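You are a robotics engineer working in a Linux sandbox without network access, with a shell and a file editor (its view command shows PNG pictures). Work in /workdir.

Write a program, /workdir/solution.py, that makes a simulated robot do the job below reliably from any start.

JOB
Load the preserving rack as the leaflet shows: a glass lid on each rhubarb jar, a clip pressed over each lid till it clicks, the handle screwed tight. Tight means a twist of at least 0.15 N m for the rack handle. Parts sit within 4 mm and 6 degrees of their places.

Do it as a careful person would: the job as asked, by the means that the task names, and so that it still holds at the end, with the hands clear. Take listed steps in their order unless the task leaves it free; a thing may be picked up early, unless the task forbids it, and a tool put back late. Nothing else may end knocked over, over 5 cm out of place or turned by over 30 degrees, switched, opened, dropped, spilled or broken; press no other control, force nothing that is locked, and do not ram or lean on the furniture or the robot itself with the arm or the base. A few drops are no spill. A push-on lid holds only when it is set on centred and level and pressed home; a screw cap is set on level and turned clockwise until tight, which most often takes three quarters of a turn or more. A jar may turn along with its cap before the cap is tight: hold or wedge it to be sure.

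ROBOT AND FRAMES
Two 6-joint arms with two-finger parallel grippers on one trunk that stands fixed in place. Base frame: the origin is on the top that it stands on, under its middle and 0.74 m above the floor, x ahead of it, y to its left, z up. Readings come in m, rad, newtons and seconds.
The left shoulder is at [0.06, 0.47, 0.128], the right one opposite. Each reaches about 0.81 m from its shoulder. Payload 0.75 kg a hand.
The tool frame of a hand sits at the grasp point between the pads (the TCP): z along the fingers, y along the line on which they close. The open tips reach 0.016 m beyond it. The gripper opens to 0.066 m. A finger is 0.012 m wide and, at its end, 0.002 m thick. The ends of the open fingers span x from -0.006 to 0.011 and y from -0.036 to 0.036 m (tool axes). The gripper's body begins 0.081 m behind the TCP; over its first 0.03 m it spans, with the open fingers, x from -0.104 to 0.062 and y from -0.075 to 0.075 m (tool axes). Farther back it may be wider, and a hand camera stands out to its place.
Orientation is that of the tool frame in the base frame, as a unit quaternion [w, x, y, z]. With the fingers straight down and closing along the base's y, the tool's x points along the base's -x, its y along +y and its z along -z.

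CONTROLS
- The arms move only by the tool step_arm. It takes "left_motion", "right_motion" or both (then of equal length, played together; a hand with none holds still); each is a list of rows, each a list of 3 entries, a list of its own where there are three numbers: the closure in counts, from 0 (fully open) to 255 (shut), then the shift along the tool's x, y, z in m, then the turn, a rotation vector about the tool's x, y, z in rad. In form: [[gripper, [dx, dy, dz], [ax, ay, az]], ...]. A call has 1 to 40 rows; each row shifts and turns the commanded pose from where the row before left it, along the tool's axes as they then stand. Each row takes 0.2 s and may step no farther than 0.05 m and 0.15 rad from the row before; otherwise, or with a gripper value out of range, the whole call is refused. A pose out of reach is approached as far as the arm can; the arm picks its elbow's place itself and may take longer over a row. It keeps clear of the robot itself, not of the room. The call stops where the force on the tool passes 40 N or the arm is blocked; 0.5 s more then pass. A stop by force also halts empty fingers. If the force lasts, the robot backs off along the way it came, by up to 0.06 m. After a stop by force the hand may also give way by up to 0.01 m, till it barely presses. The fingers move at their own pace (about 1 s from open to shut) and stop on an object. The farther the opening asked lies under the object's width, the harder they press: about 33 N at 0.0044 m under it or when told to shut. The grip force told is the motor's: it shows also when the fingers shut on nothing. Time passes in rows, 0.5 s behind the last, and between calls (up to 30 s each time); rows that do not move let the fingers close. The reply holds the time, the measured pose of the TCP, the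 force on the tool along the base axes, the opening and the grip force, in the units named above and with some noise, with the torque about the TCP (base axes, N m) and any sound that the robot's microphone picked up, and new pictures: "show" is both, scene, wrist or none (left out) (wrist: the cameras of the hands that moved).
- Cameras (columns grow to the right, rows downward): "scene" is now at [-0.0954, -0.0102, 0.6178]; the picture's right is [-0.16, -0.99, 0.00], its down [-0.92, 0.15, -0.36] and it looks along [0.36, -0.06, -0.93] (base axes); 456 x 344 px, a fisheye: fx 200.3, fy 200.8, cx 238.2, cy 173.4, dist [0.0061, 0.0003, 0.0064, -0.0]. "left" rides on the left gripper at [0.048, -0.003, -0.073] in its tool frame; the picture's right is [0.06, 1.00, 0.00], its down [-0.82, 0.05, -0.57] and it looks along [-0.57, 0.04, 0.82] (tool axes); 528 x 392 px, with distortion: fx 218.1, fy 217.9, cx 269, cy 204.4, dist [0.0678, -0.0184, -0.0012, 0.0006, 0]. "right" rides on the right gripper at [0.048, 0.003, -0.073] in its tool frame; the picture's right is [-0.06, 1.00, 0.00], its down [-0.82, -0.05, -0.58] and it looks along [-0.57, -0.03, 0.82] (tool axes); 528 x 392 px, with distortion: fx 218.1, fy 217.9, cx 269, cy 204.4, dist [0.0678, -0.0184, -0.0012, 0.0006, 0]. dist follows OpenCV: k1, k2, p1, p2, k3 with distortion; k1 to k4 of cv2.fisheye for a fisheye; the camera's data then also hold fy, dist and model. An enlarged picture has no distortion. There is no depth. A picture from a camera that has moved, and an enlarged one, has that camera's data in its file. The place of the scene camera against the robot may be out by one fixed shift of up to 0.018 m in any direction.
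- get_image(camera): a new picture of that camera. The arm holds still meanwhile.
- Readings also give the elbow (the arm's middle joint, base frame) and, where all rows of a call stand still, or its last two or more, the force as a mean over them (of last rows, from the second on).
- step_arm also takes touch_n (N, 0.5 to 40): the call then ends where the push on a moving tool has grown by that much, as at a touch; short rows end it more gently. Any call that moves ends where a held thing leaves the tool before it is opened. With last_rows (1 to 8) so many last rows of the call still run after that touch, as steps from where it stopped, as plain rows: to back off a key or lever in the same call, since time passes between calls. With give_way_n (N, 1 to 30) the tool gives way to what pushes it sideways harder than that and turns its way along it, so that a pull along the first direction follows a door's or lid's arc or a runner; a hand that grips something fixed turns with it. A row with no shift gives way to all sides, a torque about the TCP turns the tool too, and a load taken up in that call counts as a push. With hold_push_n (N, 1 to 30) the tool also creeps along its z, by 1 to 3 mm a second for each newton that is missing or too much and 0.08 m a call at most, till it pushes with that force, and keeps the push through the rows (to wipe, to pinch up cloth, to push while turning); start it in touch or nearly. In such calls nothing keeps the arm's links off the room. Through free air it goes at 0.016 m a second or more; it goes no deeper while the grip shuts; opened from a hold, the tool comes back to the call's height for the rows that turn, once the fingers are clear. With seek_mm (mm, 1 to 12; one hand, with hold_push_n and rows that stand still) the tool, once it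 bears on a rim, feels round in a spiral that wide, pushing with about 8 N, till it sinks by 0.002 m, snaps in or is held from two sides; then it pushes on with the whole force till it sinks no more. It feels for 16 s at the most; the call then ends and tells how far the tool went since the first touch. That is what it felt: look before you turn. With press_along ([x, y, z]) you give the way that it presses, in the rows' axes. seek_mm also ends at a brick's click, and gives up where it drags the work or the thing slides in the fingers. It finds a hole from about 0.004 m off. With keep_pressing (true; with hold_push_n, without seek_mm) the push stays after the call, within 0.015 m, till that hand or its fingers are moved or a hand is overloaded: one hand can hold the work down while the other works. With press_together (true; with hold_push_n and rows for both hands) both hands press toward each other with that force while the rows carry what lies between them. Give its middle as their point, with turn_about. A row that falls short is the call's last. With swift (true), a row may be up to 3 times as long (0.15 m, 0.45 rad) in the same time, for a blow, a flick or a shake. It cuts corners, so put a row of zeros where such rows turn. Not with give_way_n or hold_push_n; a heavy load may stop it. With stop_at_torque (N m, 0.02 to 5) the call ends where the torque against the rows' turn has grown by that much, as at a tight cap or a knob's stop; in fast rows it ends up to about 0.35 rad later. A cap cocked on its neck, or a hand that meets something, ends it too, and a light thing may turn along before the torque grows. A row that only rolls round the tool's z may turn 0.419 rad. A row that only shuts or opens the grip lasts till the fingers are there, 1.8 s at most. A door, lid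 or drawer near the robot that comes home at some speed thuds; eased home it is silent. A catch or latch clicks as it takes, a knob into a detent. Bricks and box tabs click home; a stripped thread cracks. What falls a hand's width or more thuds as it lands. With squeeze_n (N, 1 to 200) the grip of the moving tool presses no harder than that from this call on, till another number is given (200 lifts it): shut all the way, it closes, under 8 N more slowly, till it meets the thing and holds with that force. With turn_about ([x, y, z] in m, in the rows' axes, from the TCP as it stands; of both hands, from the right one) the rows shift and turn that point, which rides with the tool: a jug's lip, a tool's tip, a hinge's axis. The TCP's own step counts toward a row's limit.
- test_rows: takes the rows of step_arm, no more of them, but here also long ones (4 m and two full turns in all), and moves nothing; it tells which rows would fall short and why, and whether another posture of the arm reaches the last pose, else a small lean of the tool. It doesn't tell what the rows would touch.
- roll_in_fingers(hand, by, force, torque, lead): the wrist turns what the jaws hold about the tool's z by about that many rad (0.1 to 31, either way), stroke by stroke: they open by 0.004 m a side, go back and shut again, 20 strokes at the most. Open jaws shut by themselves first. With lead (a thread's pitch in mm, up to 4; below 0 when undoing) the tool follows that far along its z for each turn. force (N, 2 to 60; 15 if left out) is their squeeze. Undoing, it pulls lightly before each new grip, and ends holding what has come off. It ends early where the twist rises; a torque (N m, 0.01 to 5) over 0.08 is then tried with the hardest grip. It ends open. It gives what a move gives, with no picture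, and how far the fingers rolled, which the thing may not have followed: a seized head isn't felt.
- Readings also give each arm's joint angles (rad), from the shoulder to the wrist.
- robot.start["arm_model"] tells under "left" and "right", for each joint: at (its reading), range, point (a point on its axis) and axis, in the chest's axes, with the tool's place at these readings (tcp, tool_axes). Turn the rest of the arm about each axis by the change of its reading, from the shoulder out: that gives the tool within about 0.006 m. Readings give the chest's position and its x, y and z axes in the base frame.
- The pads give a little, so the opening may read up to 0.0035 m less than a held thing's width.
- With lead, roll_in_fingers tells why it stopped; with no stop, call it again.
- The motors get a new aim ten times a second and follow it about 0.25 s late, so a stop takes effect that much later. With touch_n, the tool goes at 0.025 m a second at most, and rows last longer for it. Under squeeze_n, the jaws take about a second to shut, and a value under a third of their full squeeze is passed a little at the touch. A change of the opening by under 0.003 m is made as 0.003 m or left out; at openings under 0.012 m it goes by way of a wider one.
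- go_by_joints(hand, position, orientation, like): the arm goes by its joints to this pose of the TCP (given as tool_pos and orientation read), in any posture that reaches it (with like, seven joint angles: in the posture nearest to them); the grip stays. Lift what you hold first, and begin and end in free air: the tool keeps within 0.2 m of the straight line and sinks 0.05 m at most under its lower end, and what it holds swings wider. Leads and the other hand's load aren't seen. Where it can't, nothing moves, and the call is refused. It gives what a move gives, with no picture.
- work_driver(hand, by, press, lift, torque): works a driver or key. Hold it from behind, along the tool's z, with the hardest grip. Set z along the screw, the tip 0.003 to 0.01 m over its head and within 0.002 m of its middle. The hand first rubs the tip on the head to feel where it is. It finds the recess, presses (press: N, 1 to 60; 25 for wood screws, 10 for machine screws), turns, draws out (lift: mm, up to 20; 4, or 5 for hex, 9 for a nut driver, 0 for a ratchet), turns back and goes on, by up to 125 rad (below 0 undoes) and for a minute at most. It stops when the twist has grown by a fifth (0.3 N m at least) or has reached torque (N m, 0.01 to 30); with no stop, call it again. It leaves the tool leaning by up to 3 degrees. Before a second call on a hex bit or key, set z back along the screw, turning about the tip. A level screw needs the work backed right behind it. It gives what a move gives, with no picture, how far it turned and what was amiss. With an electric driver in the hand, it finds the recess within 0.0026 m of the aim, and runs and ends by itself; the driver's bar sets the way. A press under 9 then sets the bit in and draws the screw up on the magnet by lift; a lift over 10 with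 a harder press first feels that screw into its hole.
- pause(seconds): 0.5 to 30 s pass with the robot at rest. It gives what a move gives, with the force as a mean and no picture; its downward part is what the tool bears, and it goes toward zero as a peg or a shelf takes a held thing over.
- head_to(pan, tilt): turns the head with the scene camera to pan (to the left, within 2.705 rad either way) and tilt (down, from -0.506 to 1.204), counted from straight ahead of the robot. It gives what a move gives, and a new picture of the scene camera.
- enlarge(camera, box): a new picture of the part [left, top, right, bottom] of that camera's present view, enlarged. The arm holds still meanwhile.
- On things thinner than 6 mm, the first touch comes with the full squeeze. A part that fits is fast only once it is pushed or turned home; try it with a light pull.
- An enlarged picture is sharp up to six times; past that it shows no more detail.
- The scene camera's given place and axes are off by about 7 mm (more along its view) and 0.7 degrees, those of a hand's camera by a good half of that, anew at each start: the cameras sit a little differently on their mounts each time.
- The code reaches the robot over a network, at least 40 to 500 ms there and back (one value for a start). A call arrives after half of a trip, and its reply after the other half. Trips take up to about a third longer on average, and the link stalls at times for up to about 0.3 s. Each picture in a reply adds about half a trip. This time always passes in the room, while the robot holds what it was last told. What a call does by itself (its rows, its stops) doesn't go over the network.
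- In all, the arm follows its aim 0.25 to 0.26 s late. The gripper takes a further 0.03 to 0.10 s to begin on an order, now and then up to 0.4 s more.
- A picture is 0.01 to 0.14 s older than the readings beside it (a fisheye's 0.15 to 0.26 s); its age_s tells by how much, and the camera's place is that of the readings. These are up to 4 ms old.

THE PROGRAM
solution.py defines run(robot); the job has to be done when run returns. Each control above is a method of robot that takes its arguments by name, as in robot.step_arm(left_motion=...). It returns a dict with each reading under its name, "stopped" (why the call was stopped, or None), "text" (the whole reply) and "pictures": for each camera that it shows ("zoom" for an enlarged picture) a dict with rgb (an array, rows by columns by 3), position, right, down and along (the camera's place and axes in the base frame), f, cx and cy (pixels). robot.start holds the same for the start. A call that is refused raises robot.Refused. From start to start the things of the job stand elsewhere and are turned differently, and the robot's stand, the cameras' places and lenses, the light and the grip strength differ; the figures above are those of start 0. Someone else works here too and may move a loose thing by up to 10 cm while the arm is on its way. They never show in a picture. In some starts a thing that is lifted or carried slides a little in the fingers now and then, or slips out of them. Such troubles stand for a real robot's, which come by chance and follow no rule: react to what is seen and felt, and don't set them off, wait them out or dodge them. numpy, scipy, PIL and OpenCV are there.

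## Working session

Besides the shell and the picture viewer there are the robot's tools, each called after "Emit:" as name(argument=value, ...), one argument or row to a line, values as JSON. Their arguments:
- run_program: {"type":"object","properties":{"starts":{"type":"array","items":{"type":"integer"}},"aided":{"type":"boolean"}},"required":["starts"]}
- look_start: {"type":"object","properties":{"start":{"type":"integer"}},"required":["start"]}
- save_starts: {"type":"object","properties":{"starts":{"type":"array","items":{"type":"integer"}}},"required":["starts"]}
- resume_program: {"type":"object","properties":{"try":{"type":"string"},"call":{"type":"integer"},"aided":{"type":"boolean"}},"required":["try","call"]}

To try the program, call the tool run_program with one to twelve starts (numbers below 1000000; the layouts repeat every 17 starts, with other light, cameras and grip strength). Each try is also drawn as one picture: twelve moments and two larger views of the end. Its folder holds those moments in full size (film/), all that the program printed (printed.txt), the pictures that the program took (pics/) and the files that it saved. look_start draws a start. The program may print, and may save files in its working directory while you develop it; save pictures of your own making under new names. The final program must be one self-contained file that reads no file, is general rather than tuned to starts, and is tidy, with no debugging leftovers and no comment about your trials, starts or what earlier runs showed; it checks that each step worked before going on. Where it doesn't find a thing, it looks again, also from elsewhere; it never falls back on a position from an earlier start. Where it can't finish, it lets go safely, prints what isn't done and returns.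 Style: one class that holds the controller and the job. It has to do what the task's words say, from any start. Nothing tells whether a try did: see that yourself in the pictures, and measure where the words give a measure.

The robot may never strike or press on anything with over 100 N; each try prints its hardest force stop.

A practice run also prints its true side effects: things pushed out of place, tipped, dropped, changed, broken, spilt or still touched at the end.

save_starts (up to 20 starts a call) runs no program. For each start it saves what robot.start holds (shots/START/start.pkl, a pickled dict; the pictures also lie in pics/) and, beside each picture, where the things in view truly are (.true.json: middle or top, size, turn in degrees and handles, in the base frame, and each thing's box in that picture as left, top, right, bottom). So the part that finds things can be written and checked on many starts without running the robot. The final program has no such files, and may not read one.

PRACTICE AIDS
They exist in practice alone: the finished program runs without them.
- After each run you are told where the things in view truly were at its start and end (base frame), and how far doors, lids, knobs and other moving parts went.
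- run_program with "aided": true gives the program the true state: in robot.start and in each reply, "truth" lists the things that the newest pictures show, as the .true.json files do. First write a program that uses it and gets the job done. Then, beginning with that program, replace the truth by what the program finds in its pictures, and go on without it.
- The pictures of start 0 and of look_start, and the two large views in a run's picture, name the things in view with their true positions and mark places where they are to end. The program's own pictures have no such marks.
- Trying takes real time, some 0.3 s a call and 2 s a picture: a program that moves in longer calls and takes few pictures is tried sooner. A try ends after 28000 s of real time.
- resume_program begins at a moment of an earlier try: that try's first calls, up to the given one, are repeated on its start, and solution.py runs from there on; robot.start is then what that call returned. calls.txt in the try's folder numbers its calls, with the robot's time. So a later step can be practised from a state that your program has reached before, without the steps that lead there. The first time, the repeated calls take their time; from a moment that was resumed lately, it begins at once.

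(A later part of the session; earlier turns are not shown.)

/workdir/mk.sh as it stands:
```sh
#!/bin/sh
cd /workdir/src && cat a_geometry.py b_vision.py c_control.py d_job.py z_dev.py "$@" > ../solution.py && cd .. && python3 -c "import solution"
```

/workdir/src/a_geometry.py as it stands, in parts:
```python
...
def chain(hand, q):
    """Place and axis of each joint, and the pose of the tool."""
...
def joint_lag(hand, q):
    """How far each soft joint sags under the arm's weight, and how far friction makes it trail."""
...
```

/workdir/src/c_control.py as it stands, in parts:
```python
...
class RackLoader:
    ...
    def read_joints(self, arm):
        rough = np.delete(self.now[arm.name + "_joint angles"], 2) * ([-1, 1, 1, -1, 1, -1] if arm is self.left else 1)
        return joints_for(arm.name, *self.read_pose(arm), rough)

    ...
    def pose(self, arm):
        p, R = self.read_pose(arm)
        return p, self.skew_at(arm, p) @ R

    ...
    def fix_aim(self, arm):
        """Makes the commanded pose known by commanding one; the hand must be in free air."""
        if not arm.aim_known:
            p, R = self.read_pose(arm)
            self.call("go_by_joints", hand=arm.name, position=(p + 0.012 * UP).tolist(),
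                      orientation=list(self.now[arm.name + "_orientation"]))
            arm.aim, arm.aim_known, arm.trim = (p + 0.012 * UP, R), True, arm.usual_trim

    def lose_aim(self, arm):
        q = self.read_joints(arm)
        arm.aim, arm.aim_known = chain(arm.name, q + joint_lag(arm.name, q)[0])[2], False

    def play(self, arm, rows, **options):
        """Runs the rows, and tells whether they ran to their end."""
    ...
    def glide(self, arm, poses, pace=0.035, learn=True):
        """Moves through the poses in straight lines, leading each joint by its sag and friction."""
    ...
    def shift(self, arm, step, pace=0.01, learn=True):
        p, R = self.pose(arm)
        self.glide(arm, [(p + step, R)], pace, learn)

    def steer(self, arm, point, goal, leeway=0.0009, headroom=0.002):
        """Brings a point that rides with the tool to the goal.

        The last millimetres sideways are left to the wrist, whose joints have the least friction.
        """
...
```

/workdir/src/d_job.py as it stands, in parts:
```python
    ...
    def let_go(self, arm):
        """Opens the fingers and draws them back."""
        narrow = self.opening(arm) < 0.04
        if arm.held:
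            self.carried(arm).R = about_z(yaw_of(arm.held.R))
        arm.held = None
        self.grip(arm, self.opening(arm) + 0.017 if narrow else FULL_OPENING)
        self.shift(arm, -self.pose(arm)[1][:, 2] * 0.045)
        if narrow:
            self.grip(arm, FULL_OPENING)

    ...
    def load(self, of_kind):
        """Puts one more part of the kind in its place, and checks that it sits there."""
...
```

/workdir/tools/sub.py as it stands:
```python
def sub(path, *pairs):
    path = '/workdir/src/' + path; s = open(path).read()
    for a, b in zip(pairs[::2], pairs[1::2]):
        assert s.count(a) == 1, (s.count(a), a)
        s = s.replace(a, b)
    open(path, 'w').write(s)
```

```bash
cd /workdir; ls; ls -d */0[12]* | tail -20; cat tools/n.sh; grep -n "pressed" -A7 -B3 $(ls -d */022_start24)/notes.txt | cut -c1-260 | head -70
```

```text
dev
mk.sh
pics
runs
shots
solution.py
src
start0
tools
view
runs/015_start10
runs/015_start28
runs/015_start3
runs/016_start3
runs/017_start3
runs/018_start3
runs/019_start3
runs/020_start12
runs/020_start17
runs/020_start19
runs/020_start24
runs/020_start25
runs/020_start32
runs/020_start5
runs/020_start9
runs/021_start3
runs/022_start19
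runs/022_start24
runs/022_start28
runs/022_start3
#!/bin/sh
# n.sh run from to : notes without glides
awk -v a=$2 -v b=$3 '$1>=a && $1<=b' /workdir/runs/$1/notes.txt | grep -v "  glide" | cut -c1-${4:-170}
454-366   glide l [-0.6 -0.5 -3. ] err [0.9 0.6 2.6] trim [-0.2 -7.8 -2.5  1.8 -1.6 -1.7] F [ 0.  -1.6  8.3]
455-366 lowered 0.4
456-366 down clip [ 1.3 -0.1  0.4] tilt 0.4
457:367 pressed 14 False
458-368 TEXT heard: snap
459:368 pressed 22 True
460-370   glide l [-5.  -1.4 44.7] err [ -0.6   1.3 -17.9] trim [ -3.  -38.2 -21.4   0.8  17.7   2.2] F [ 1.4 -0.2 -6.7]
461-372 locate rack shift [ 0.2  0.5 -0.4] turn [-0.3 -0.1 -0.4] q 0.47 skew [-0.1  0.  -0. ]
462-372 locate rack shift [ 0.2  0.5 -0.4] turn [-0.3 -0.1 -0.4] q 0.47 skew [-0.1  0.  -0. ]
463-372 locate clip shift [-0.2  1.5  1.6] turn [-0.  -0.1 -2.3] q 0.45 skew [-0.1  0.3 -0. ]
464-372 inspect clip [-0.2  1.5  1.6] [0.1 1.8] 0.45 true [0.258, 0.105] foot 0.068 yaw 44.0 tilt 0
465-373 DONE clip 1 t 573
466-375   glide l [363.  331.6 -35.3] err [-0.2 -2.1  3.4] trim [ 4.1  3.7 -9.6 -4.1 10.1 -1.5] F [-20.3   0.4  -3.9]
--
516-421   glide l [ 0.4 -0.  -3. ] err [0.2 0.1 2.5] trim [ 1.  -0.2  0.2 -5.4 -2.6  0.1] F [ 4.9 -7.8 16.5]
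517-421 lowered -3.1
518-421 down clip [ 0.5 -1.1 -3.1] tilt 0.4
519:422 pressed 14 False
520-423 TEXT heard: snap
521:423 pressed 22 True
522-424 TEXT left hand out of reach, approached as far as the arm can: row 1 (row 1: the arm can't take that pose from this posture; short by 0.0 m and 0.052 rad)
523-425   glide l [-1.9  0.3 45. ] err [ -4.5  -1.  -31.3] trim [  2.9   6.9 -50.   -5.4  50.    1.4] F [ 0.4 -0.6 -6.1]
524-427 locate rack shift [-0.7  0.3  0. ] turn [-0.4 -0.6 -0.3] q 0.36 skew [-0.  0. -0.]
525-427 wide 0.32 [68.9 63.   1.3]
526-427 locate rack shift [-0.7  0.3  0. ] turn [-0.4 -0.6 -0.3] q 0.36 skew [-0.  0. -0.]
527-427 locate clip shift [-0.9 -0.3 -1.8] turn [0.3 0.  2.5] q 0.49 skew [-0.2  0.4 -0. ]
528-427 inspect clip [-0.9 -0.3 -1.8] [0.3 2.7] 0.49 true [0.321, 0.042] foot 0.068 yaw 48.0 tilt 0
--
587-483   glide l [ 1.2  0.5 -3. ] err [-0.3 -0.2  2.3] trim [-0.4 -2.1  2.3 -0.2 -1.1 -0.2] F [ 0.5 -2.3 15. ]
588-483 lowered 0.9
589-483 down clip [0.4 0.5 0.9] tilt 0.1
590:484 pressed 14 False
591-485 TEXT heard: snap
592:485 pressed 22 True
593-487   glide l [-2.5  0.1 44.9] err [ -3.8   0.4 -20.2] trim [ -1.  -35.8 -21.3  -1.    8.8   6.4] F [ 0.2 -1.5 -6. ]
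594-489 locate rack shift [ 1.7 -0.1  0.5] turn [-0.3  0.4 -0.9] q 0.41 skew [-0.   0.1 -0. ]
595-489 locate rack shift [ 1.7 -0.1  0.5] turn [-0.3  0.4 -0.9] q 0.41 skew [-0.   0.1 -0. ]
596-489 locate clip shift [-0.3 -0.   1.2] turn [-0.3 -0.8 -1. ] q 0.43 skew [ 0.3  0.1 -0. ]
597-489 inspect clip [-0.3 -0.   1.2] [0.8 0.7] 0.43 true [0.322, 0.169] foot 0.068 yaw 44.0 tilt 0
598-490 DONE clip 3 t 744
599-492   glide l [361.6 231.5 -56.7] err [-0.4 -0.   0.6] trim [ 0.2  0.8  0.4 -6.  -0.5  4.7] F [-11.3   0.2   3.4]
--
654-543   glide l [-0.3 -0.3 -3. ] err [0.7 0.2 2.7] trim [-1.2 -6.3  4.9  4.8 -0.1  0.3] F [ 5.2 -6.5 11.8]
655-543 lowered -2.3
656-543 down clip [ 1.3 -0.7 -2.3] tilt 0.4
657:544 pressed 14 False
658-545 TEXT heard: snap
659:545 pressed 22 True
660-546 TEXT left hand out of reach, approached as far as the arm can: row 1 (row 1: the arm can't take that pose from this posture; short by 0.0 m and 0.052 rad)
661-547   glide l [-2.4  0.5 44.9] err [ -6.4   0.9 -28.8] trim [ -0.9   2.3 -50.   -0.5  50.    0.3] F [-0.6 -1.3 -6.7]
662-549 locate rack shift [ 1.2 -2.  -0. ] turn [ 0.3  0.3 -1.1] q 0.35 skew [ 0.1  0.  -0. ]
663-549 wide 0.31 [ 1.  -0.5  0.3]
664-549 locate rack shift [ 1.2 -2.  -0. ] turn [ 0.3  0.3 -1.1] q 0.35 skew [ 0.1  0.  -0. ]
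665-549 locate clip shift [-1.1  0.8 -0.3] turn [-0.2 -0.1 -0.1] q 0.48 skew [ 0.1 -0.2 -0. ]
666-549 inspect clip [-1.1  0.8 -0.3] [0.3 1.2] 0.48 true [0.385, 0.105] foot 0.068 yaw 46.0 tilt 0
```

```bash
cd /workdir; python3 - <<'E'
import pickle, numpy as np
from scipy.spatial.transform import Rotation
np.set_printoptions(precision=1, suppress=True, linewidth=200)
L=pickle.load(open('runs/022_start24/log.pkl','rb'))
for i in list(range(363,371))+list(range(419,426)):
    c,k,r,p=L[i]
    if 'left_tool_pos' in r:
        w,x,y,z=r['left_orientation']
        print(i+1,c,{a:b for a,b in k.items() if 'motion' not in a}, len(k.get('left_motion',[])), np.array(r['left_tool_pos'])*1e3, np.degrees(Rotation.from_quat([x,y,z,w]).as_euler('zyx')), r['left_ft_force'], r['left_opening'], r['time_s'])
print(L[422][2]['text'][:1500])
E
```

```text
364 step_arm {} 2 [255.1 104.9 115.6] [-135.3    4.1  176.6] [0.0, -1.4, 4.3] 0.0187 558.7
365 step_arm {} 2 [254.7 105.6 113.7] [-135.4    4.   176.6] [0.8, -1.3, 5.3] 0.0187 559.8
366 step_arm {} 2 [255.  105.4 113.3] [-135.5    4.1  176.5] [0.0, -1.6, 8.3] 0.0187 560.9
367 step_arm {'hold_push_n': 14, 'press_along': [0.0937340352142085, -0.005115439234670608, 0.9955841315147089]} 10 [256.2 103.8 111.2] [-135.4    4.5  175.6] [-0.9, -0.6, 16.8] 0.0187 563.6
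368 step_arm {'hold_push_n': 22, 'press_along': [0.10937501491744533, 0.0014204151317756247, 0.9939995415153176]} 10 [256.1 104.2 110.8] [-135.4    4.6  175.3] [-1.6, 1.1, 27.0] 0.0187 566.3
369 step_arm {} 1 [254.9 103.5 111.8] [-135.3    4.6  175.2] [1.2, -2.8, 1.1] 0.0357 568.2
370 step_arm {} 6 [252.2 108.4 138.6] [-135.7    3.9  176.8] [1.4, -0.2, -6.7] 0.0357 570.1
371 step_arm {} 1 [252.1 108.3 138.9] [-135.7    3.7  176.7] [-0.6, 3.6, -0.9] 0.066 571.8
420 step_arm {} 2 [320.6  42.7 114.7] [-136.2   -0.2  179.5] [2.5, -3.5, 8.6] 0.0187 637.3
421 step_arm {} 2 [321.   42.2 114.2] [-136.3    0.   179.1] [4.9, -7.8, 16.5] 0.0187 638.4
422 step_arm {'hold_push_n': 14, 'press_along': [0.010566034788048417, 0.011135070322065574, 0.9998821776178328]} 10 [321.2  41.5 113.9] [-136.3    0.3  178.8] [3.5, -4.6, 17.4] 0.0187 641.1
423 step_arm {'hold_push_n': 22, 'press_along': [0.017623480599085133, 0.012614823229724794, 0.9997651119970407]} 10 [321.8  40.3 111.1] [-136.3    0.8  177.7] [2.7, -5.3, 25.7] 0.019 643.8
424 step_arm {} 1 [321.5  40.2 111.2] [-136.3    1.   177.8] [3.2, -4.8, 3.1] 0.036 645.7
425 step_arm {} 6 [317.6  45.3 124.9] [-136.3    1.   177.8] [0.4, -0.6, -6.1] 0.036 647.6
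426 step_arm {} 1 [317.2  45.  125.9] [-136.3    0.9  177.6] [1.6, -3.0, -4.9] 0.066 648.9
time_s: 643.8
left_tool_pos: [0.3218, 0.0403, 0.1111]
left_orientation: [0.014, 0.372, 0.928, -0.016]
left_ft_force: [2.7, -5.3, 25.7]
left_mean force: [2.91, -4.67, 23.49]
left_wrist_torque: [0.47, 0.19, 0.02]
left_opening: 0.019
left_finger_force: 33.1
left_joint angles: [1.021, 0.513, 0.0, 1.223, 0.009, 1.365, 0.255]
left_elbow: [0.1639, 0.2999, 0.3598]
right_tool_pos: [0.363, -0.471, 0.2385]
right_orientation: [-0.015, -0.001, 1.0, 0.016]
right_ft_force: [-0.5, -0.3, 0.3]
right_mean force: [-0.02, 0.19, -0.06]
right_wrist_torque: [-0.03, 0.02, -0.02]
right_opening: 0.066
right_finger_force: 0.1
right_joint angles: [-0.023, -0.166, 0.0, 1.723, 0.03, 1.616, -0.023]
right_elbow: [0.0689, -0.47, 0.4339]
left joints allow a turn about the tool's z of: [3.316, -2.793]
chest position: [-0.0001, -0.0, 0.1279]
chest axes: [[1.0, 0.0, 0.0003], [0.0, 1.0, 0.0], [-0.0003, 0.0, 1.0]]
head pan, tilt: [0.3, 1.052]
heard: snap
```

```bash
cd /workdir/src; python3 - <<'E'
import sys; sys.path.insert(0,'../tools')
from sub import sub
sub('c_control.py','''        q = self.read_joints(arm)
        arm.aim, arm.aim_known = chain(arm.name, q + joint_lag(arm.name, q)[0])[2], False
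''','''        q = self.read_joints(arm)
        sag, play = joint_lag(arm.name, q)
        arm.aim, arm.aim_known = chain(arm.name, q + sag + arm.way * play)[2], False
''')
sub('d_job.py','''        self.shift(arm, -self.pose(arm)[1][:, 2] * 0.045)
        if narrow:''','''        p, R = self.pose(arm)
        clear = [(p - 0.045 * R[:, 2], R)]
        self.glide(arm, clear, 0.01)
        if not arm.aim_known:
            self.fix_aim(arm)
            self.glide(arm, clear, 0.01)
        if narrow:''')
E
cd ..; ./mk.sh t5.py; cat src/t5.py; time python3 tools/fake.py 3 2>&1 | tail -8
```

```text
def run(robot):
    s = Dev(robot)
    try: s.run()
    finally: s.save()
Traceback (most recent call last):
  File "/workdir/tools/fake.py", line 50, in <module>
    wrapm('locate_group',keep,back); wrapm('locate_held',lambda s,arm,v:(arm.held,arm.held.grasp),lambda s,x,r:setattr(x[0],'grasp',x[1]))
    ~~~~~^^^^^^^^^^^^^^^^^^^^^^^^^^
  File "/workdir/tools/fake.py", line 40, in wrapm
    f=getattr(C,name)
AttributeError: type object 'RackLoader' has no attribute 'locate_group'. Did you mean: 'locate_rack'?
real	0m0.490s
user	0m0.644s
sys	0m0.031s
```

```bash
cd /workdir; cat tools/fake.py
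```

```text
"""kinematic stand-in for the robot, to catch exceptions before a real try"""
import sys,pickle,copy,os,json,numpy as np
sys.path.insert(0,'/workdir'); import solution as S
from scipy.spatial.transform import Rotation
class Fake:
    Refused=type('R',(Exception,),{})
    def __init__(s,n):
        s.start=pickle.load(open(f'/workdir/shots/{n}/start.pkl','rb')); s.start['truth']=json.load(open(f'/workdir/shots/{n}/pics/000_scene.true.json'))['things']; s.r=dict(s.start); s.P={}; s.t=0; s.screw=0
        for h in('left','right'):
            w,x,y,z=s.r[h+'_orientation']; s.P[h]=(np.array(s.r[h+'_tool_pos']),Rotation.from_quat([x,y,z,w]).as_matrix())
        s.P0=dict(s.P); s.bad=[]
    def reply(s,text=''):
        r=dict(s.r); r.update(stopped=None,text=text,pictures={},time_s=s.t); r['left_wrist_torque']=[0,0,np.clip(s.screw-24,.05,.6)]
        for h,(p,R) in s.P.items():
            x,y,z,w=Rotation.from_matrix(R).as_quat(); r[h+'_tool_pos']=p.tolist(); r[h+'_orientation']=[w,x,y,z]
            r[h+'_joint angles']=np.insert(S.joints_for(h,p,R)*([-1,1,1,-1,1,-1] if h=='left' else 1),2,0).tolist()
        return r
    def go_by_joints(s,hand,position,orientation): s.P[hand]=(np.array(position),s.P[hand][1]); return s.reply()
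    def step_arm(s,**k):
        for h in s.P:
            for g,d,w in k.get(h+'_motion',[]):
                assert np.linalg.norm(d)<=.05 and (np.linalg.norm(w)<=.15 or not np.any(d) and abs(w[2])<=.419)
                p,R=s.P[h]; s.P[h]=(p+R@d,R@S.turn(w)); s.r[h+"_opening"]=s.width if g==255 else .066*(1-g/255); s.t+=.2
                if g==255 and not np.any(d): s.screw+=w[2]
                if not S.in_reach(h,*s.P[h]): s.bad.append((round(s.t),h,s.P[h][0].round(2),S.joints_for(h,*s.P[h]).round(1)))
        s.t+=.7
        return s.reply('heard: snap' if 'hold_push_n' in k else '')
    def head_to(s,**k): return s.reply()
    def enlarge(s,camera,box): return dict(text="",stopped=None,pictures={"zoom":s.get_image(camera)['pictures'][camera]})
    def get_image(s,camera):
        pic=dict(s.start['pictures'][camera])
        if camera in s.P:
            p0,R0=s.P0[camera]; p,R=s.P[camera]; M=R@R0.T; pic['position']=p+M@(pic['position']-p0)
            for k in('right','down','along'): pic[k]=M@pic[k]
        return dict(text='',stopped=None,pictures={camera:pic})
if __name__=='__main__':
    os.makedirs('/tmp/fake',exist_ok=True); os.chdir('/tmp/fake'); C=S.RackLoader
    F=Fake(sys.argv[1]); F.width=.003; S.joint_lag=lambda h,q:(np.zeros(6),np.zeros(6))
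    def wrapm(name,before=None,after=None):
        f=getattr(C,name)
        def g(s,*a,**k):
            x=before(s,*a) if before else None; r=f(s,*a,**k)
            return after(s,x,r) if after else r
        setattr(C,name,g)
    wrapm('shut_on',lambda s,arm,part:setattr(F,'width',part.kind.width))
    wrapm('fit',None,lambda s,x,r:(np.zeros(3),np.eye(3),.5))
    def keep(s,*a): return [(p,p.p) for p in s.loose]
    def back(s,x,r):
        for p,v in x: p.p=v
    wrapm('locate_group',keep,back); wrapm('locate_held',lambda s,arm,v:(arm.held,arm.held.grasp),lambda s,x,r:setattr(x[0],'grasp',x[1]))
    N={'rhubarb jar':S.JAR,'glass lid':S.LID,'spring clip':S.CLIP,'rack handle':S.HANDLE,'preserving rack':S.RACK}
    def survey(s):
        P=[S.new_part(N[t['name']],[*t['centre'][:2],t['foot_top_z'][0]],np.radians(t['yaw'])) for t in F.start['truth'] if t['name'] in N]
        s.rack=[p for p in P if p.kind is S.RACK][0]; s.loose=S.without(P,[s.rack]); s.loose+=[S.new_part(S.HOLDER,p.p) for p in P if p.kind is S.HANDLE]
    if len(sys.argv)>2: wrapm('survey',None,lambda s,x,r:survey(s))
    else: C.survey=survey
    fl=C.find_leaflet; C.find_leaflet=lambda s: s.leaflet or fl(s)
    S.run(F); print('time',F.t,len(F.bad),'rows out of reach',F.bad[::max(1,len(F.bad)//8)])
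```

```bash
cd /workdir; sed -i "s/wrapm('locate_group',keep,back); //" tools/fake.py; time python3 tools/fake.py 3 2>&1 | tail -8
```

```text
At 723 s: the handle does not go home.
The rack is loaded and its handle is tight.
time 884.3000000000471 43 rows out of reach [(40, 'left', array([-0.2,  0.2,  0.3]), array([-2.7,  0.4,  0.9,  0.6,  2.1,  0.1])), (42, 'left', array([-0.2,  0.2,  0.3]), array([-2.6,  0.3,  0.8,  0.6,  2.1,  0.2])), (68, 'left', array([ 0.2, -0.1,  0.1]), array([-1.2,  0.8,  0.7,  0. ,  1.6, -0. ])), (98, 'left', array([ 0.2, -0.1,  0.1]), array([-1.4,  0.8,  0.7,  0. ,  1.6,  0. ])), (169, 'left', array([ 0.2, -0.1,  0.1]), array([-1.2,  0.8,  0.7,  0. ,  1.6,  0. ])), (239, 'left', array([ 0.2, -0.1,  0.1]), array([-1.2,  0.8,  0.7,  0. ,  1.6,  0. ])), (381, 'left', array([0.6, 0.4, 0.1]), array([-0.1,  0.8,  0.7, -0.1,  1.6,  0.9])), (464, 'left', array([0.4, 0.1, 0.2]), array([-0.9,  0.7,  0.7, -0. ,  1.7, -0.4])), (855, 'left', array([-0.2,  0.2,  0.3]), array([-2.7,  0.4,  0.8,  0.6,  2.1,  0.2]))]
real	0m36.260s
user	0m34.728s
sys	0m2.016s
```

Emit:
run_program(
  starts=[34,35,36,37,38,39,40,41],
  aided=true,
)

```text
start 34: the program ran to its end; ended at 1300 s after 894 calls; force stops 1, the hardest at 46 N; side effects: none; picture: runs/023_start34/film.png
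truly, at the start (base frame, m): preserving rack middle [0.358, 0.12, 0.014], turned 35.0 degrees; rhubarb jar middle [0.184, -0.119, 0.047], turned 54.0 degrees; glass lid middle [0.621, 0.126, 0.018], turned 46.0 degrees; rhubarb jar middle [0.269, -0.064, 0.047], turned 22.0 degrees; glass lid middle [0.677, 0.2, 0.018], turned 46.0 degrees; rhubarb jar middle [0.242, -0.222, 0.047], turned 67.0 degrees; glass lid middle [0.552, 0.191, 0.018], turned 46.0 degrees; rhubarb jar middle [0.331, -0.156, 0.047], turned 34.0 degrees; glass lid middle [0.608, 0.265, 0.018], turned 46.0 degrees; spring clip middle [0.77, 0.254, 0.029], turned 50.0 degrees; spring clip middle [0.725, 0.296, 0.029], turned 41.0 degrees; spring clip middle [0.68, 0.339, 0.029], turned 48.0 degrees; spring clip middle [0.635, 0.382, 0.029], turned 43.0 degrees; rack handle middle [0.08, -0.152, 0.08], turned 42.0 degrees; preserving rack leaflet middle [0.14, 0.256, 0.133], turned 48.0 degrees; lid board middle [0.628, 0.257, 0.005], turned 46.0 degrees
truly, at the end (base frame, m): preserving rack middle [0.303, 0.114, 0.014], turned 25.0 degrees; rhubarb jar middle [0.362, 0.091, 0.045], turned 75.0 degrees; glass lid middle [0.326, 0.173, 0.085], turned 27.0 degrees; rhubarb jar middle [0.325, 0.173, 0.045], turned 42.0 degrees; glass lid middle [0.363, 0.091, 0.085], turned 4.0 degrees; rhubarb jar middle [0.28, 0.054, 0.045], turned 75.0 degrees; glass lid middle [0.245, 0.135, 0.085], turned 7.0 degrees; rhubarb jar middle [0.244, 0.135, 0.045], turned 45.0 degrees; glass lid middle [0.281, 0.055, 0.085], turned 3.0 degrees; spring clip middle [0.362, 0.091, 0.088], turned 25.0 degrees; spring clip middle [0.325, 0.173, 0.088], turned 22.0 degrees; spring clip middle [0.28, 0.054, 0.088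], turned 22.0 degrees; spring clip middle [0.244, 0.135, 0.088], turned 25.0 degrees; rack handle middle [0.303, 0.114, 0.086], turned 69.0 degrees; preserving rack leaflet middle [0.234, 0.166, 0.119], turned 44.0 degrees; jar board middle [0.213, -0.154, 0.025], turned 42.0 degrees
At 1044 s: the fingers missed the handle.
At 1254 s: stopped in row 36 (left hand): the force on the tool passed its limit at 46 N (the readings are from after the stop); the commanded pose is now the measured one.
At 1273 s: the leaflet is not in sight.
At 1286 s: the leaflet is not in sight.
At 1300 s: the leaflet is not in sight.
Not done: putting the leaflet back.

start 35: the simulator could not run this start; take another

start 36: the simulator could not run this start; take another

start 37: the program ran to its end; ended at 1390 s after 881 calls; force stops 0; side effects: none; picture: runs/023_start37/film.png
truly, at the start (base frame, m): preserving rack middle [0.374, 0.111, 0.014], turned 60.0 degrees; rhubarb jar middle [0.159, -0.107, 0.047], turned 48.0 degrees; glass lid middle [0.582, 0.156, 0.018], turned 39.0 degrees; rhubarb jar middle [0.249, -0.06, 0.047], turned 16.0 degrees; glass lid middle [0.647, 0.222, 0.018], turned 39.0 degrees; rhubarb jar middle [0.207, -0.214, 0.047], turned 61.0 degrees; glass lid middle [0.522, 0.23, 0.018], turned 39.0 degrees; rhubarb jar middle [0.302, -0.157, 0.047], turned 28.0 degrees; glass lid middle [0.587, 0.296, 0.018], turned 39.0 degrees; spring clip middle [0.746, 0.263, 0.029], turned 43.0 degrees; spring clip middle [0.707, 0.311, 0.029], turned 34.0 degrees; spring clip middle [0.668, 0.36, 0.029], turned 41.0 degrees; spring clip middle [0.629, 0.408, 0.029], turned 36.0 degrees; rack handle middle [0.052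, -0.129, 0.08], turned 36.0 degrees; preserving rack leaflet middle [0.257, 0.342, 0.133], turned 37.0 degrees; lid board middle [0.606, 0.285, 0.005], turned 39.0 degrees
truly, at the end (base frame, m): preserving rack middle [0.434, 0.059, 0.014], turned 62.0 degrees; rhubarb jar middle [0.416, 0.12, 0.045], turned 88.0 degrees; glass lid middle [0.417, 0.12, 0.085], turned 39.0 degrees; rhubarb jar middle [0.496, 0.077, 0.045], turned 43.0 degrees; glass lid middle [0.497, 0.077, 0.085], turned 18.0 degrees; rhubarb jar middle [0.452, -0.002, 0.045], turned 75.0 degrees; glass lid middle [0.374, 0.042, 0.085], turned 9.0 degrees; rhubarb jar middle [0.374, 0.041, 0.045], turned 55.0 degrees; glass lid middle [0.453, -0.002, 0.085], turned 3.0 degrees; spring clip middle [0.496, 0.077, 0.088], turned 59.0 degrees; spring clip middle [0.416, 0.12, 0.088], turned 60.0 degrees; spring clip middle [0.452, -0.002, 0.088], turned 51.0 degrees; spring clip middle [0.374, 0.041, 0.088], turned 59.0 degrees; rack handle middle [0.434, 0.059, 0.086], turned 105.0 degrees; jar board middle [0.186, -0.143, 0.025], turned 36.0 degrees
truly, parts that move: citrus press lever turns from 80 (shut) to 0 (open) degrees: 80 at the start, 80 to 80 on the way, 80 at the end
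At 1032 s: the fingers missed the handle.
At 1134 s: the fingers missed the handle.
At 1240 s: the fingers missed the handle.
At 1345 s: the fingers missed the handle.
At 1370 s: the fingers missed the leaflet.
At 1373 s: it found no way there; nothing moved.
At 1375 s: it found no way there; nothing moved.
At 1378 s: it found no way there; nothing moved.
At 1382 s: it found no way there; nothing moved.
At 1384 s: it found no way there; nothing moved.
At 1387 s: it found no way there; nothing moved.
At 1390 s: it found no way there; nothing moved.
Not done: screwing the handle tight, putting the leaflet back.

start 38: the program ran to its end; ended at 1329 s after 741 calls; force stops 6, the hardest at 43 N; side effects: none; picture: runs/023_start38/film.png
truly, at the start (base frame, m): preserving rack middle [0.379, 0.111, 0.014], turned 29.0 degrees; rhubarb jar middle [0.159, -0.11, 0.047], turned 57.0 degrees; glass lid middle [0.594, 0.152, 0.018], turned 39.0 degrees; rhubarb jar middle [0.24, -0.049, 0.047], turned 25.0 degrees; glass lid middle [0.658, 0.218, 0.018], turned 39.0 degrees; rhubarb jar middle [0.223, -0.209, 0.047], turned 70.0 degrees; glass lid middle [0.533, 0.226, 0.018], turned 39.0 degrees; rhubarb jar middle [0.308, -0.138, 0.047], turned 37.0 degrees; glass lid middle [0.598, 0.292, 0.018], turned 39.0 degrees; spring clip middle [0.757, 0.26, 0.029], turned 43.0 degrees; spring clip middle [0.718, 0.308, 0.029], turned 34.0 degrees; spring clip middle [0.678, 0.356, 0.029], turned 41.0 degrees; spring clip middle [0.639, 0.404, 0.029], turned 36.0 degrees; rack handle middle [0.057, -0.148, 0.08], turned 45.0 degrees; preserving rack leaflet middle [0.183, 0.263, 0.133], turned 43.0 degrees; lid board middle [0.617, 0.281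, 0.005], turned 39.0 degrees
truly, at the end (base frame, m): preserving rack middle [0.38, 0.111, 0.014], turned 29.0 degrees; rhubarb jar middle [0.44, 0.093, 0.045], turned 86.0 degrees; glass lid middle [-0.124, 0.061, 0.009], turned -52.0 degrees; rhubarb jar middle [-0.251, -0.023, 0.028], turned -3.0 degrees; glass lid middle [0.439, 0.093, 0.085], turned 18.0 degrees; rhubarb jar middle [0.362, 0.051, 0.045], turned 93.0 degrees; glass lid middle [0.32, 0.13, 0.085], turned 6.0 degrees; rhubarb jar middle [0.319, 0.129, 0.045], turned 65.0 degrees; glass lid middle [0.362, 0.052, 0.085], turned -1.0 degrees; spring clip middle [0.757, 0.26, 0.029], turned 43.0 degrees; spring clip middle [0.16, -0.117, 0.029], turned 9.0 degrees; spring clip middle [0.319, 0.129, 0.088], turned 29.0 degrees; spring clip middle [0.362, 0.051, 0.088], turned 29.0 degrees; rack handle middle [0.057, -0.148, 0.08], turned 45.0 degrees; preserving rack leaflet middle [0.171, 0.288, 0.133], turned 43.0 degrees; jar board middle [0.191, -0.141, 0.025], turned 45.0 degrees
At 198 s: the jar does not sit right.
At 863 s: the clip does not go home.
At 988 s: the clip does not sit right.
At 1198 s: the clip does not go home.
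At 1204 s: stopped in row 18 (left hand): the force on the tool passed its limit at 42 N (the readings are from after the stop); the commanded pose is now the measured one.
At 1209 s: stopped in row 11 (left hand): the force on the tool passed its limit at 40 N (the readings are from after the stop); the commanded pose is now the measured one.
At 1215 s: stopped in row 12 (left hand): the force on the tool passed its limit at 42 N (the readings are from after the stop); the commanded pose is now the measured one.
At 1221 s: stopped in row 12 (left hand): the force on the tool passed its limit at 40 N (the readings are from after the stop); the commanded pose is now the measured one.
At 1226 s: stopped in row 11 (left hand): the force on the tool passed its limit at 40 N (the readings are from after the stop); the commanded pose is now the measured one.
At 1250 s: stopped in row 5 (left hand): the force on the tool passed its limit at 43 N (the readings are from after the stop); the commanded pose is now the measured one.
Not done: clip 3, clip 4, setting the handle on, screwing the handle tight.

start 39: the program ran to its end; ended at 1311 s after 889 calls; force stops 0; side effects: none; picture: runs/023_start39/film.png
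truly, at the start (base frame, m): preserving rack middle [0.338, 0.11, 0.014], turned 37.0 degrees; rhubarb jar middle [0.159, -0.11, 0.047], turned 57.0 degrees; glass lid middle [0.612, 0.134, 0.018], turned 47.0 degrees; rhubarb jar middle [0.24, -0.049, 0.047], turned 25.0 degrees; glass lid middle [0.668, 0.208, 0.018], turned 47.0 degrees; rhubarb jar middle [0.223, -0.209, 0.047], turned 70.0 degrees; glass lid middle [0.543, 0.199, 0.018], turned 47.0 degrees; rhubarb jar middle [0.308, -0.138, 0.047], turned 37.0 degrees; glass lid middle [0.598, 0.273, 0.018], turned 47.0 degrees; spring clip middle [0.76, 0.263, 0.029], turned 51.0 degrees; spring clip middle [0.714, 0.306, 0.029], turned 42.0 degrees; spring clip middle [0.669, 0.348, 0.029], turned 49.0 degrees; spring clip middle [0.623, 0.39, 0.029], turned 44.0 degrees; rack handle middle [0.057, -0.148, 0.08], turned 45.0 degrees; preserving rack leaflet middle [0.274, 0.355, 0.133], turned 47.0 degrees; jar board middle [0.191, -0.141, 0.025], turned 45.0 degrees
truly, at the end (base frame, m): preserving rack middle [0.361, 0.051, 0.014], turned 82.0 degrees; rhubarb jar middle [0.412, 0.089, 0.045], turned 139.0 degrees; glass lid middle [0.324, 0.102, 0.085], turned 73.0 degrees; rhubarb jar middle [0.324, 0.102, 0.045], turned 99.0 degrees; glass lid middle [0.412, 0.088, 0.085], turned 71.0 degrees; rhubarb jar middle [0.312, 0.013, 0.045], turned 138.0 degrees; glass lid middle [0.312, 0.014, 0.085], turned 64.0 degrees; rhubarb jar middle [0.399, 0.0, 0.045], turned 107.0 degrees; glass lid middle [0.399, 0.0, 0.085], turned 56.0 degrees; spring clip middle [0.412, 0.089, 0.088], turned 88.0 degrees; spring clip middle [0.324, 0.102, 0.088], turned 80.0 degrees; spring clip middle [0.399, 0.0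, 0.088], turned 84.0 degrees; spring clip middle [0.312, 0.013, 0.088], turned 84.0 degrees; rack handle middle [0.361, 0.051, 0.086], turned 119.0 degrees; jar board middle [0.191, -0.142, 0.025], turned 45.0 degrees
At 185 s: the jar is not where it was.
At 1062 s: the fingers missed the handle.
At 1177 s: the fingers missed the handle.
At 1272 s: the fingers missed the handle.
At 1275 s: it found no way there; nothing moved.
At 1278 s: it found no way there; nothing moved.
At 1281 s: it found no way there; nothing moved.
At 1284 s: it found no way there; nothing moved.
At 1287 s: it found no way there; nothing moved.
At 1290 s: it found no way there; nothing moved.
At 1294 s: it found no way there; nothing moved.
At 1297 s: it found no way there; nothing moved.
At 1300 s: it found no way there; nothing moved.
At 1303 s: it found no way there; nothing moved.
At 1305 s: it found no way there; nothing moved.
At 1308 s: it found no way there; nothing moved.
At 1311 s: it found no way there; nothing moved.
Not done: screwing the handle tight, putting the leaflet back.

start 40: the program ran to its end; ended at 1482 s after 944 calls; force stops 0; side effects: none; picture: runs/023_start40/film.png
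truly, at the start (base frame, m): preserving rack middle [0.334, 0.105, 0.014], turned 63.0 degrees; rhubarb jar middle [0.176, -0.122, 0.047], turned 56.0 degrees; glass lid middle [0.575, 0.152, 0.018], turned 43.0 degrees; rhubarb jar middle [0.258, -0.063, 0.047], turned 24.0 degrees; glass lid middle [0.635, 0.222, 0.018], turned 43.0 degrees; rhubarb jar middle [0.238, -0.221, 0.047], turned 69.0 degrees; glass lid middle [0.51, 0.221, 0.018], turned 43.0 degrees; rhubarb jar middle [0.324, -0.152, 0.047], turned 36.0 degrees; glass lid middle [0.57, 0.291, 0.018], turned 43.0 degrees; spring clip middle [0.731, 0.271, 0.029], turned 47.0 degrees; spring clip middle [0.688, 0.316, 0.029], turned 38.0 degrees; spring clip middle [0.646, 0.361, 0.029], turned 45.0 degrees; spring clip middle [0.603, 0.406, 0.029], turned 40.0 degrees; rack handle middle [0.073, -0.159, 0.08], turned 44.0 degrees; preserving rack leaflet middle [0.22, 0.337, 0.133], turned 45.0 degrees; lid board middle [0.589, 0.282, 0.005], turned 43.0 degrees
truly, at the end (base frame, m): preserving rack middle [0.271, 0.086, 0.014], turned 42.0 degrees; rhubarb jar middle [0.334, 0.083, 0.045], turned 58.0 degrees; glass lid middle [0.275, 0.15, 0.085], turned 0.0 degrees; rhubarb jar middle [0.274, 0.15, 0.045], turned 21.0 degrees; glass lid middle [0.335, 0.083, 0.085], turned -11.0 degrees; rhubarb jar middle [0.268, 0.023, 0.045], turned 45.0 degrees; glass lid middle [0.208, 0.091, 0.085], turned -9.0 degrees; rhubarb jar middle [0.208, 0.09, 0.045], turned 32.0 degrees; glass lid middle [0.269, 0.023, 0.085], turned -40.0 degrees; spring clip middle [0.334, 0.083, 0.088], turned 40.0 degrees; spring clip middle [0.274, 0.15, 0.088], turned 42.0 degrees; spring clip middle [0.268, 0.023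, 0.088], turned 23.0 degrees; spring clip middle [0.208, 0.09, 0.088], turned 39.0 degrees; rack handle middle [0.271, 0.086, 0.086], turned 85.0 degrees; jar board middle [0.193, -0.166, 0.025], turned 47.0 degrees; preserving rack leaflet middle [-0.194, 0.152, 0.133], turned 32.0 degrees
At 1090 s: the fingers missed the handle.
At 1187 s: the fingers missed the handle.
At 1302 s: the fingers missed the handle.
At 1423 s: the fingers missed the handle.
At 1449 s: the fingers missed the leaflet.
At 1461 s: it found no way there; nothing moved.
At 1467 s: it found no way there; nothing moved.
At 1469 s: it found no way there; nothing moved.
At 1472 s: it found no way there; nothing moved.
At 1475 s: it found no way there; nothing moved.
At 1478 s: it found no way there; nothing moved.
At 1482 s: it found no way there; nothing moved.
Not done: screwing the handle tight, putting the leaflet back.

start 41: the simulator could not run this start; take another
```

```bash
cd /workdir; for r in 34 37; do echo == $r; n=$(grep -n "DONE setting" runs/023_start$r/notes.txt | cut -d: -f1); tail -n +$n runs/023_start$r/notes.txt | cut -c1-200 | head -48; done
```

```text
== 34
659 DONE setting the handle on t 909
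660   glide l [20.6  0.4  3.8] err [-0.6 -0.1  1.4] trim [ 1.8  1.  -4.9 -3.3  1.9  3.9] F [-6.8  9.  -4.9]
661 locate rack shift [1.  1.3 0.2] turn [1.  0.2 0.5] q 0.44 skew [-1.   0.8  0. ]
661 locate rack shift [1.  1.3 0.2] turn [1.  0.2 0.5] q 0.44 skew [-1.   0.8  0. ]
662   glide l [  2.4   2.3 -18.9] err [0.2 0.1 1. ] trim [ 0.7  4.5 -6.9 -1.4  5.8  7.3] F [ 1.3 -2.2  6.7]
663   glide l [ -0.2  -0.1 -31. ] err [ 0.6  0.6 -0. ] trim [-1.4  3.1 -4.9  0.5  6.1  0.5] F [ 2.  -2.7  5.9]
666 grip handle 0.0286 0.0
667 screw 5.2 0.063 [357.2 119.2 137.8] [-3.8, 2.8, 0.8]
670 grip handle 0.0279 0.0
671 screw 10.38 0.048 [357.3 119.2 136.8] [-5.3, 2.7, 0.8]
674 grip handle 0.0281 1.0
675 screw 15.57 0.025 [356.5 119.3 135.3] [-3.1, -0.7, 1.1]
678 grip handle 0.0283 1.0
679 screw 20.76 0.074 [356.  119.8 134.3] [-3.1, -1.2, -0.3]
682 grip handle 0.0288 1.0
683 STOPPED stopped in row 31 (left hand): the torque grew by the amount asked; the commanded pose is now the measured one
683 screw 25.11 -0.228 [356.4 119.  133.6] [-1.2, 2.3, 0.3]
684 STOPPED stopped in row 3 (left hand): the torque grew by the amount asked; the commanded pose is now the measured one
684 screw 25.16 -0.267 [356.4 119.  133.5] [-1.3, 2.4, -0.4]
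685 STOPPED stopped in row 3 (left hand): the torque grew by the amount asked; the commanded pose is now the measured one
685 screw 25.2 -0.318 [356.3 119.  133.5] [-0.5, 2.4, 0.1]
686 STOPPED stopped in row 3 (left hand): the torque grew by the amount asked; the commanded pose is now the measured one
686 screw 25.24 -0.327 [356.4 119.1 133.5] [-1.3, 2.6, 0.6]
687 STOPPED stopped in row 3 (left hand): the torque grew by the amount asked; the commanded pose is now the measured one
687 screw 25.29 -0.28 [356.9 119.4 133.5] [6.9, -5.4, 5.8]
688 STOPPED stopped in row 3 (left hand): the torque grew by the amount asked; the commanded pose is now the measured one
688 screw 25.32 -0.317 [356.9 119.3 133.2] [-1.0, 2.1, 0.6]
689 STOPPED stopped in row 3 (left hand): the torque grew by the amount asked; the commanded pose is now the measured one
689 screw 25.36 -0.28 [357.8 119.5 133.2] [7.4, -6.9, 5.6]
690 STOPPED stopped in row 3 (left hand): the torque grew by the amount asked; the commanded pose is now the measured one
690 screw 25.4 -0.286 [358.2 119.6 133.2] [-1.2, 3.6, -0.1]
691 STOPPED stopped in row 3 (left hand): the torque grew by the amount asked; the commanded pose is now the measured one
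691 screw 25.45 -0.292 [359.4 119.8 133. ] [5.5, -3.9, 4.2]
692 STOPPED stopped in row 3 (left hand): the torque grew by the amount asked; the commanded pose is now the measured one
692 screw 25.48 -0.284 [359.4 119.7 133. ] [-1.4, 2.3, -0.3]
693 STOPPED stopped in row 3 (left hand): the torque grew by the amount asked; the commanded pose is now the measured one
693 screw 25.51 -0.302 [359.7 119.6 133. ] [-1.8, 3.7, -1.4]
694 STOPPED stopped in row 3 (left hand): the torque grew by the amount asked; the commanded pose is now the measured one
694 screw 25.56 -0.303 [360.2 119.8 133.2] [-1.8, 2.9, 0.3]
695 STOPPED stopped in row 3 (left hand): the torque grew by the amount asked; the commanded pose is now the measured one
695 screw 25.6 -0.33 [360.7 119.3 133.1] [-1.8, 4.8, -0.3]
696 STOPPED stopped in row 3 (left hand): the torque grew by the amount asked; the commanded pose is now the measured one
696 screw 25.64 -0.312 [360.8 119.2 133.1] [-0.9, 1.1, 0.6]
697 STOPPED stopped in row 3 (left hand): the torque grew by the amount asked; the commanded pose is now the measured one
697 screw 25.68 -0.292 [361.1 119.  133.1] [-1.4, 3.9, -0.2]
698 STOPPED stopped in row 3 (left hand): the torque grew by the amount asked; the commanded pose is now the measured one
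698 screw 25.72 -0.276 [362.5 118.8 132.8] [-0.6, 2.7, 0.0]
699 STOPPED stopped in row 3 (left hand): the torque grew by the amount asked; the commanded pose is now the measured one
== 37
602 DONE setting the handle on t 884
603   glide l [11.6  3.6  1.9] err [-1.4 -0.5  1. ] trim [-0.1  2.  -7.6  3.7 -0.4 -1.5] F [-11.   12.1  -7.8]
604 locate rack shift [-1.7 -2.8  3. ] turn [-0.7  0.5 -1.1] q 0.45 skew [ 4.1 -1.7 -0. ]
604 locate rack shift [-1.7 -2.8  3. ] turn [-0.7  0.5 -1.1] q 0.45 skew [ 4.1 -1.7 -0. ]
605   glide l [  2.3  -1.  -15.2] err [1.6 1.1 0.1] trim [-0.4 -3.5  1.6 -0.9 -2.9 -2.9] F [ 2.5 -2.7  5.5]
606   glide l [-1.6 -1.1  0. ] err [-0.5  0.4 -1.8] trim [-1.8 -3.2 -5.   0.2  1.3 -2.6] F [ 1.9 -2.5  3.6]
607   glide l [  0.5  -0.4 -28.3] err [ 0.4 -0.   2.1] trim [-1.7 -3.9  3.1  0.2 -5.8  0.6] F [ 2.  -1.8  6.1]
608   glide l [-0.4  0.  -2.1] err [ 0.7  0.  -0.6] trim [-1.9 -3.5  0.4  0.6  1.   1.9] F [ 6.1 -6.3  4.6]
611 grip handle 0.0289 1.0
612 screw 5.18 0.064 [372.  115.4 138.9] [-3.5, 1.0, 0.6]
615 grip handle 0.0287 1.0
616 screw 10.37 0.087 [370.  115.2 137.2] [1.7, -3.9, 3.2]
619 grip handle 0.0286 1.0
620 screw 15.56 0.057 [370.5 114.9 136. ] [1.7, -3.6, 0.1]
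623 grip handle 0.0282 1.0
624 screw 20.73 0.107 [370.1 115.1 135. ] [-0.5, -1.8, 0.6]
627 grip handle 0.0279 1.0
628 STOPPED stopped in row 30 (left hand): the torque grew by the amount asked; the commanded pose is now the measured one
628 screw 25.02 -0.201 [370.  114.2 134.7] [-1.4, 1.7, 0.4]
629 STOPPED stopped in row 3 (left hand): the torque grew by the amount asked; the commanded pose is now the measured one
629 screw 25.07 -0.232 [369.9 114.2 134.6] [3.0, -2.5, -0.2]
630 STOPPED stopped in row 3 (left hand): the torque grew by the amount asked; the commanded pose is now the measured one
630 screw 25.13 -0.278 [369.8 114.2 134.6] [1.2, -0.4, 0.3]
631 STOPPED stopped in row 3 (left hand): the torque grew by the amount asked; the commanded pose is now the measured one
631 screw 25.18 -0.307 [369.8 114.3 134.6] [1.6, -0.7, 0.3]
632 STOPPED stopped in row 3 (left hand): the torque grew by the amount asked; the commanded pose is now the measured one
632 screw 25.21 -0.35 [369.8 114.3 134.6] [-0.1, 1.5, 0.8]
633 STOPPED stopped in row 3 (left hand): the torque grew by the amount asked; the commanded pose is now the measured one
633 screw 25.26 -0.35 [370.2 114.5 134.6] [1.3, 1.9, -0.7]
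634 STOPPED stopped in row 3 (left hand): the torque grew by the amount asked; the commanded pose is now the measured one
634 screw 25.31 -0.326 [370.5 114.7 134.5] [1.0, 0.8, 0.1]
635 STOPPED stopped in row 3 (left hand): the torque grew by the amount asked; the commanded pose is now the measured one
635 screw 25.35 -0.348 [371.  115.  134.6] [2.5, -1.4, 1.4]
636 STOPPED stopped in row 3 (left hand): the torque grew by the amount asked; the commanded pose is now the measured one
636 screw 25.4 -0.298 [371.9 115.2 134.5] [-1.2, 2.5, -0.2]
637 STOPPED stopped in row 3 (left hand): the torque grew by the amount asked; the commanded pose is now the measured one
637 screw 25.45 -0.314 [372.3 115.3 134.4] [5.1, -3.6, 2.2]
638 STOPPED stopped in row 3 (left hand): the torque grew by the amount asked; the commanded pose is now the measured one
638 screw 25.49 -0.327 [373.2 115.2 134.4] [-0.3, 0.2, 0.4]
639 STOPPED stopped in row 3 (left hand): the torque grew by the amount asked; the commanded pose is now the measured one
639 screw 25.54 -0.32 [373.9 115.2 134.3] [-0.2, 2.4, -0.9]
640 STOPPED stopped in row 3 (left hand): the torque grew by the amount asked; the commanded pose is now the measured one
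640 screw 25.59 -0.331 [374.2 115.1 134.3] [-1.3, 1.2, -0.5]
641 STOPPED stopped in row 3 (left hand): the torque grew by the amount asked; the commanded pose is now the measured one
641 screw 25.63 -0.291 [374.4 115.  134.1] [-3.9, 4.0, 0.5]
642 STOPPED stopped in row 3 (left hand): the torque grew by the amount asked; the commanded pose is now the measured one
642 screw 25.67 -0.32 [375.6 114.6 134.1] [2.6, -0.4, 0.5]
643 STOPPED stopped in row 3 (left hand): the torque grew by the amount asked; the commanded pose is now the measured one
```

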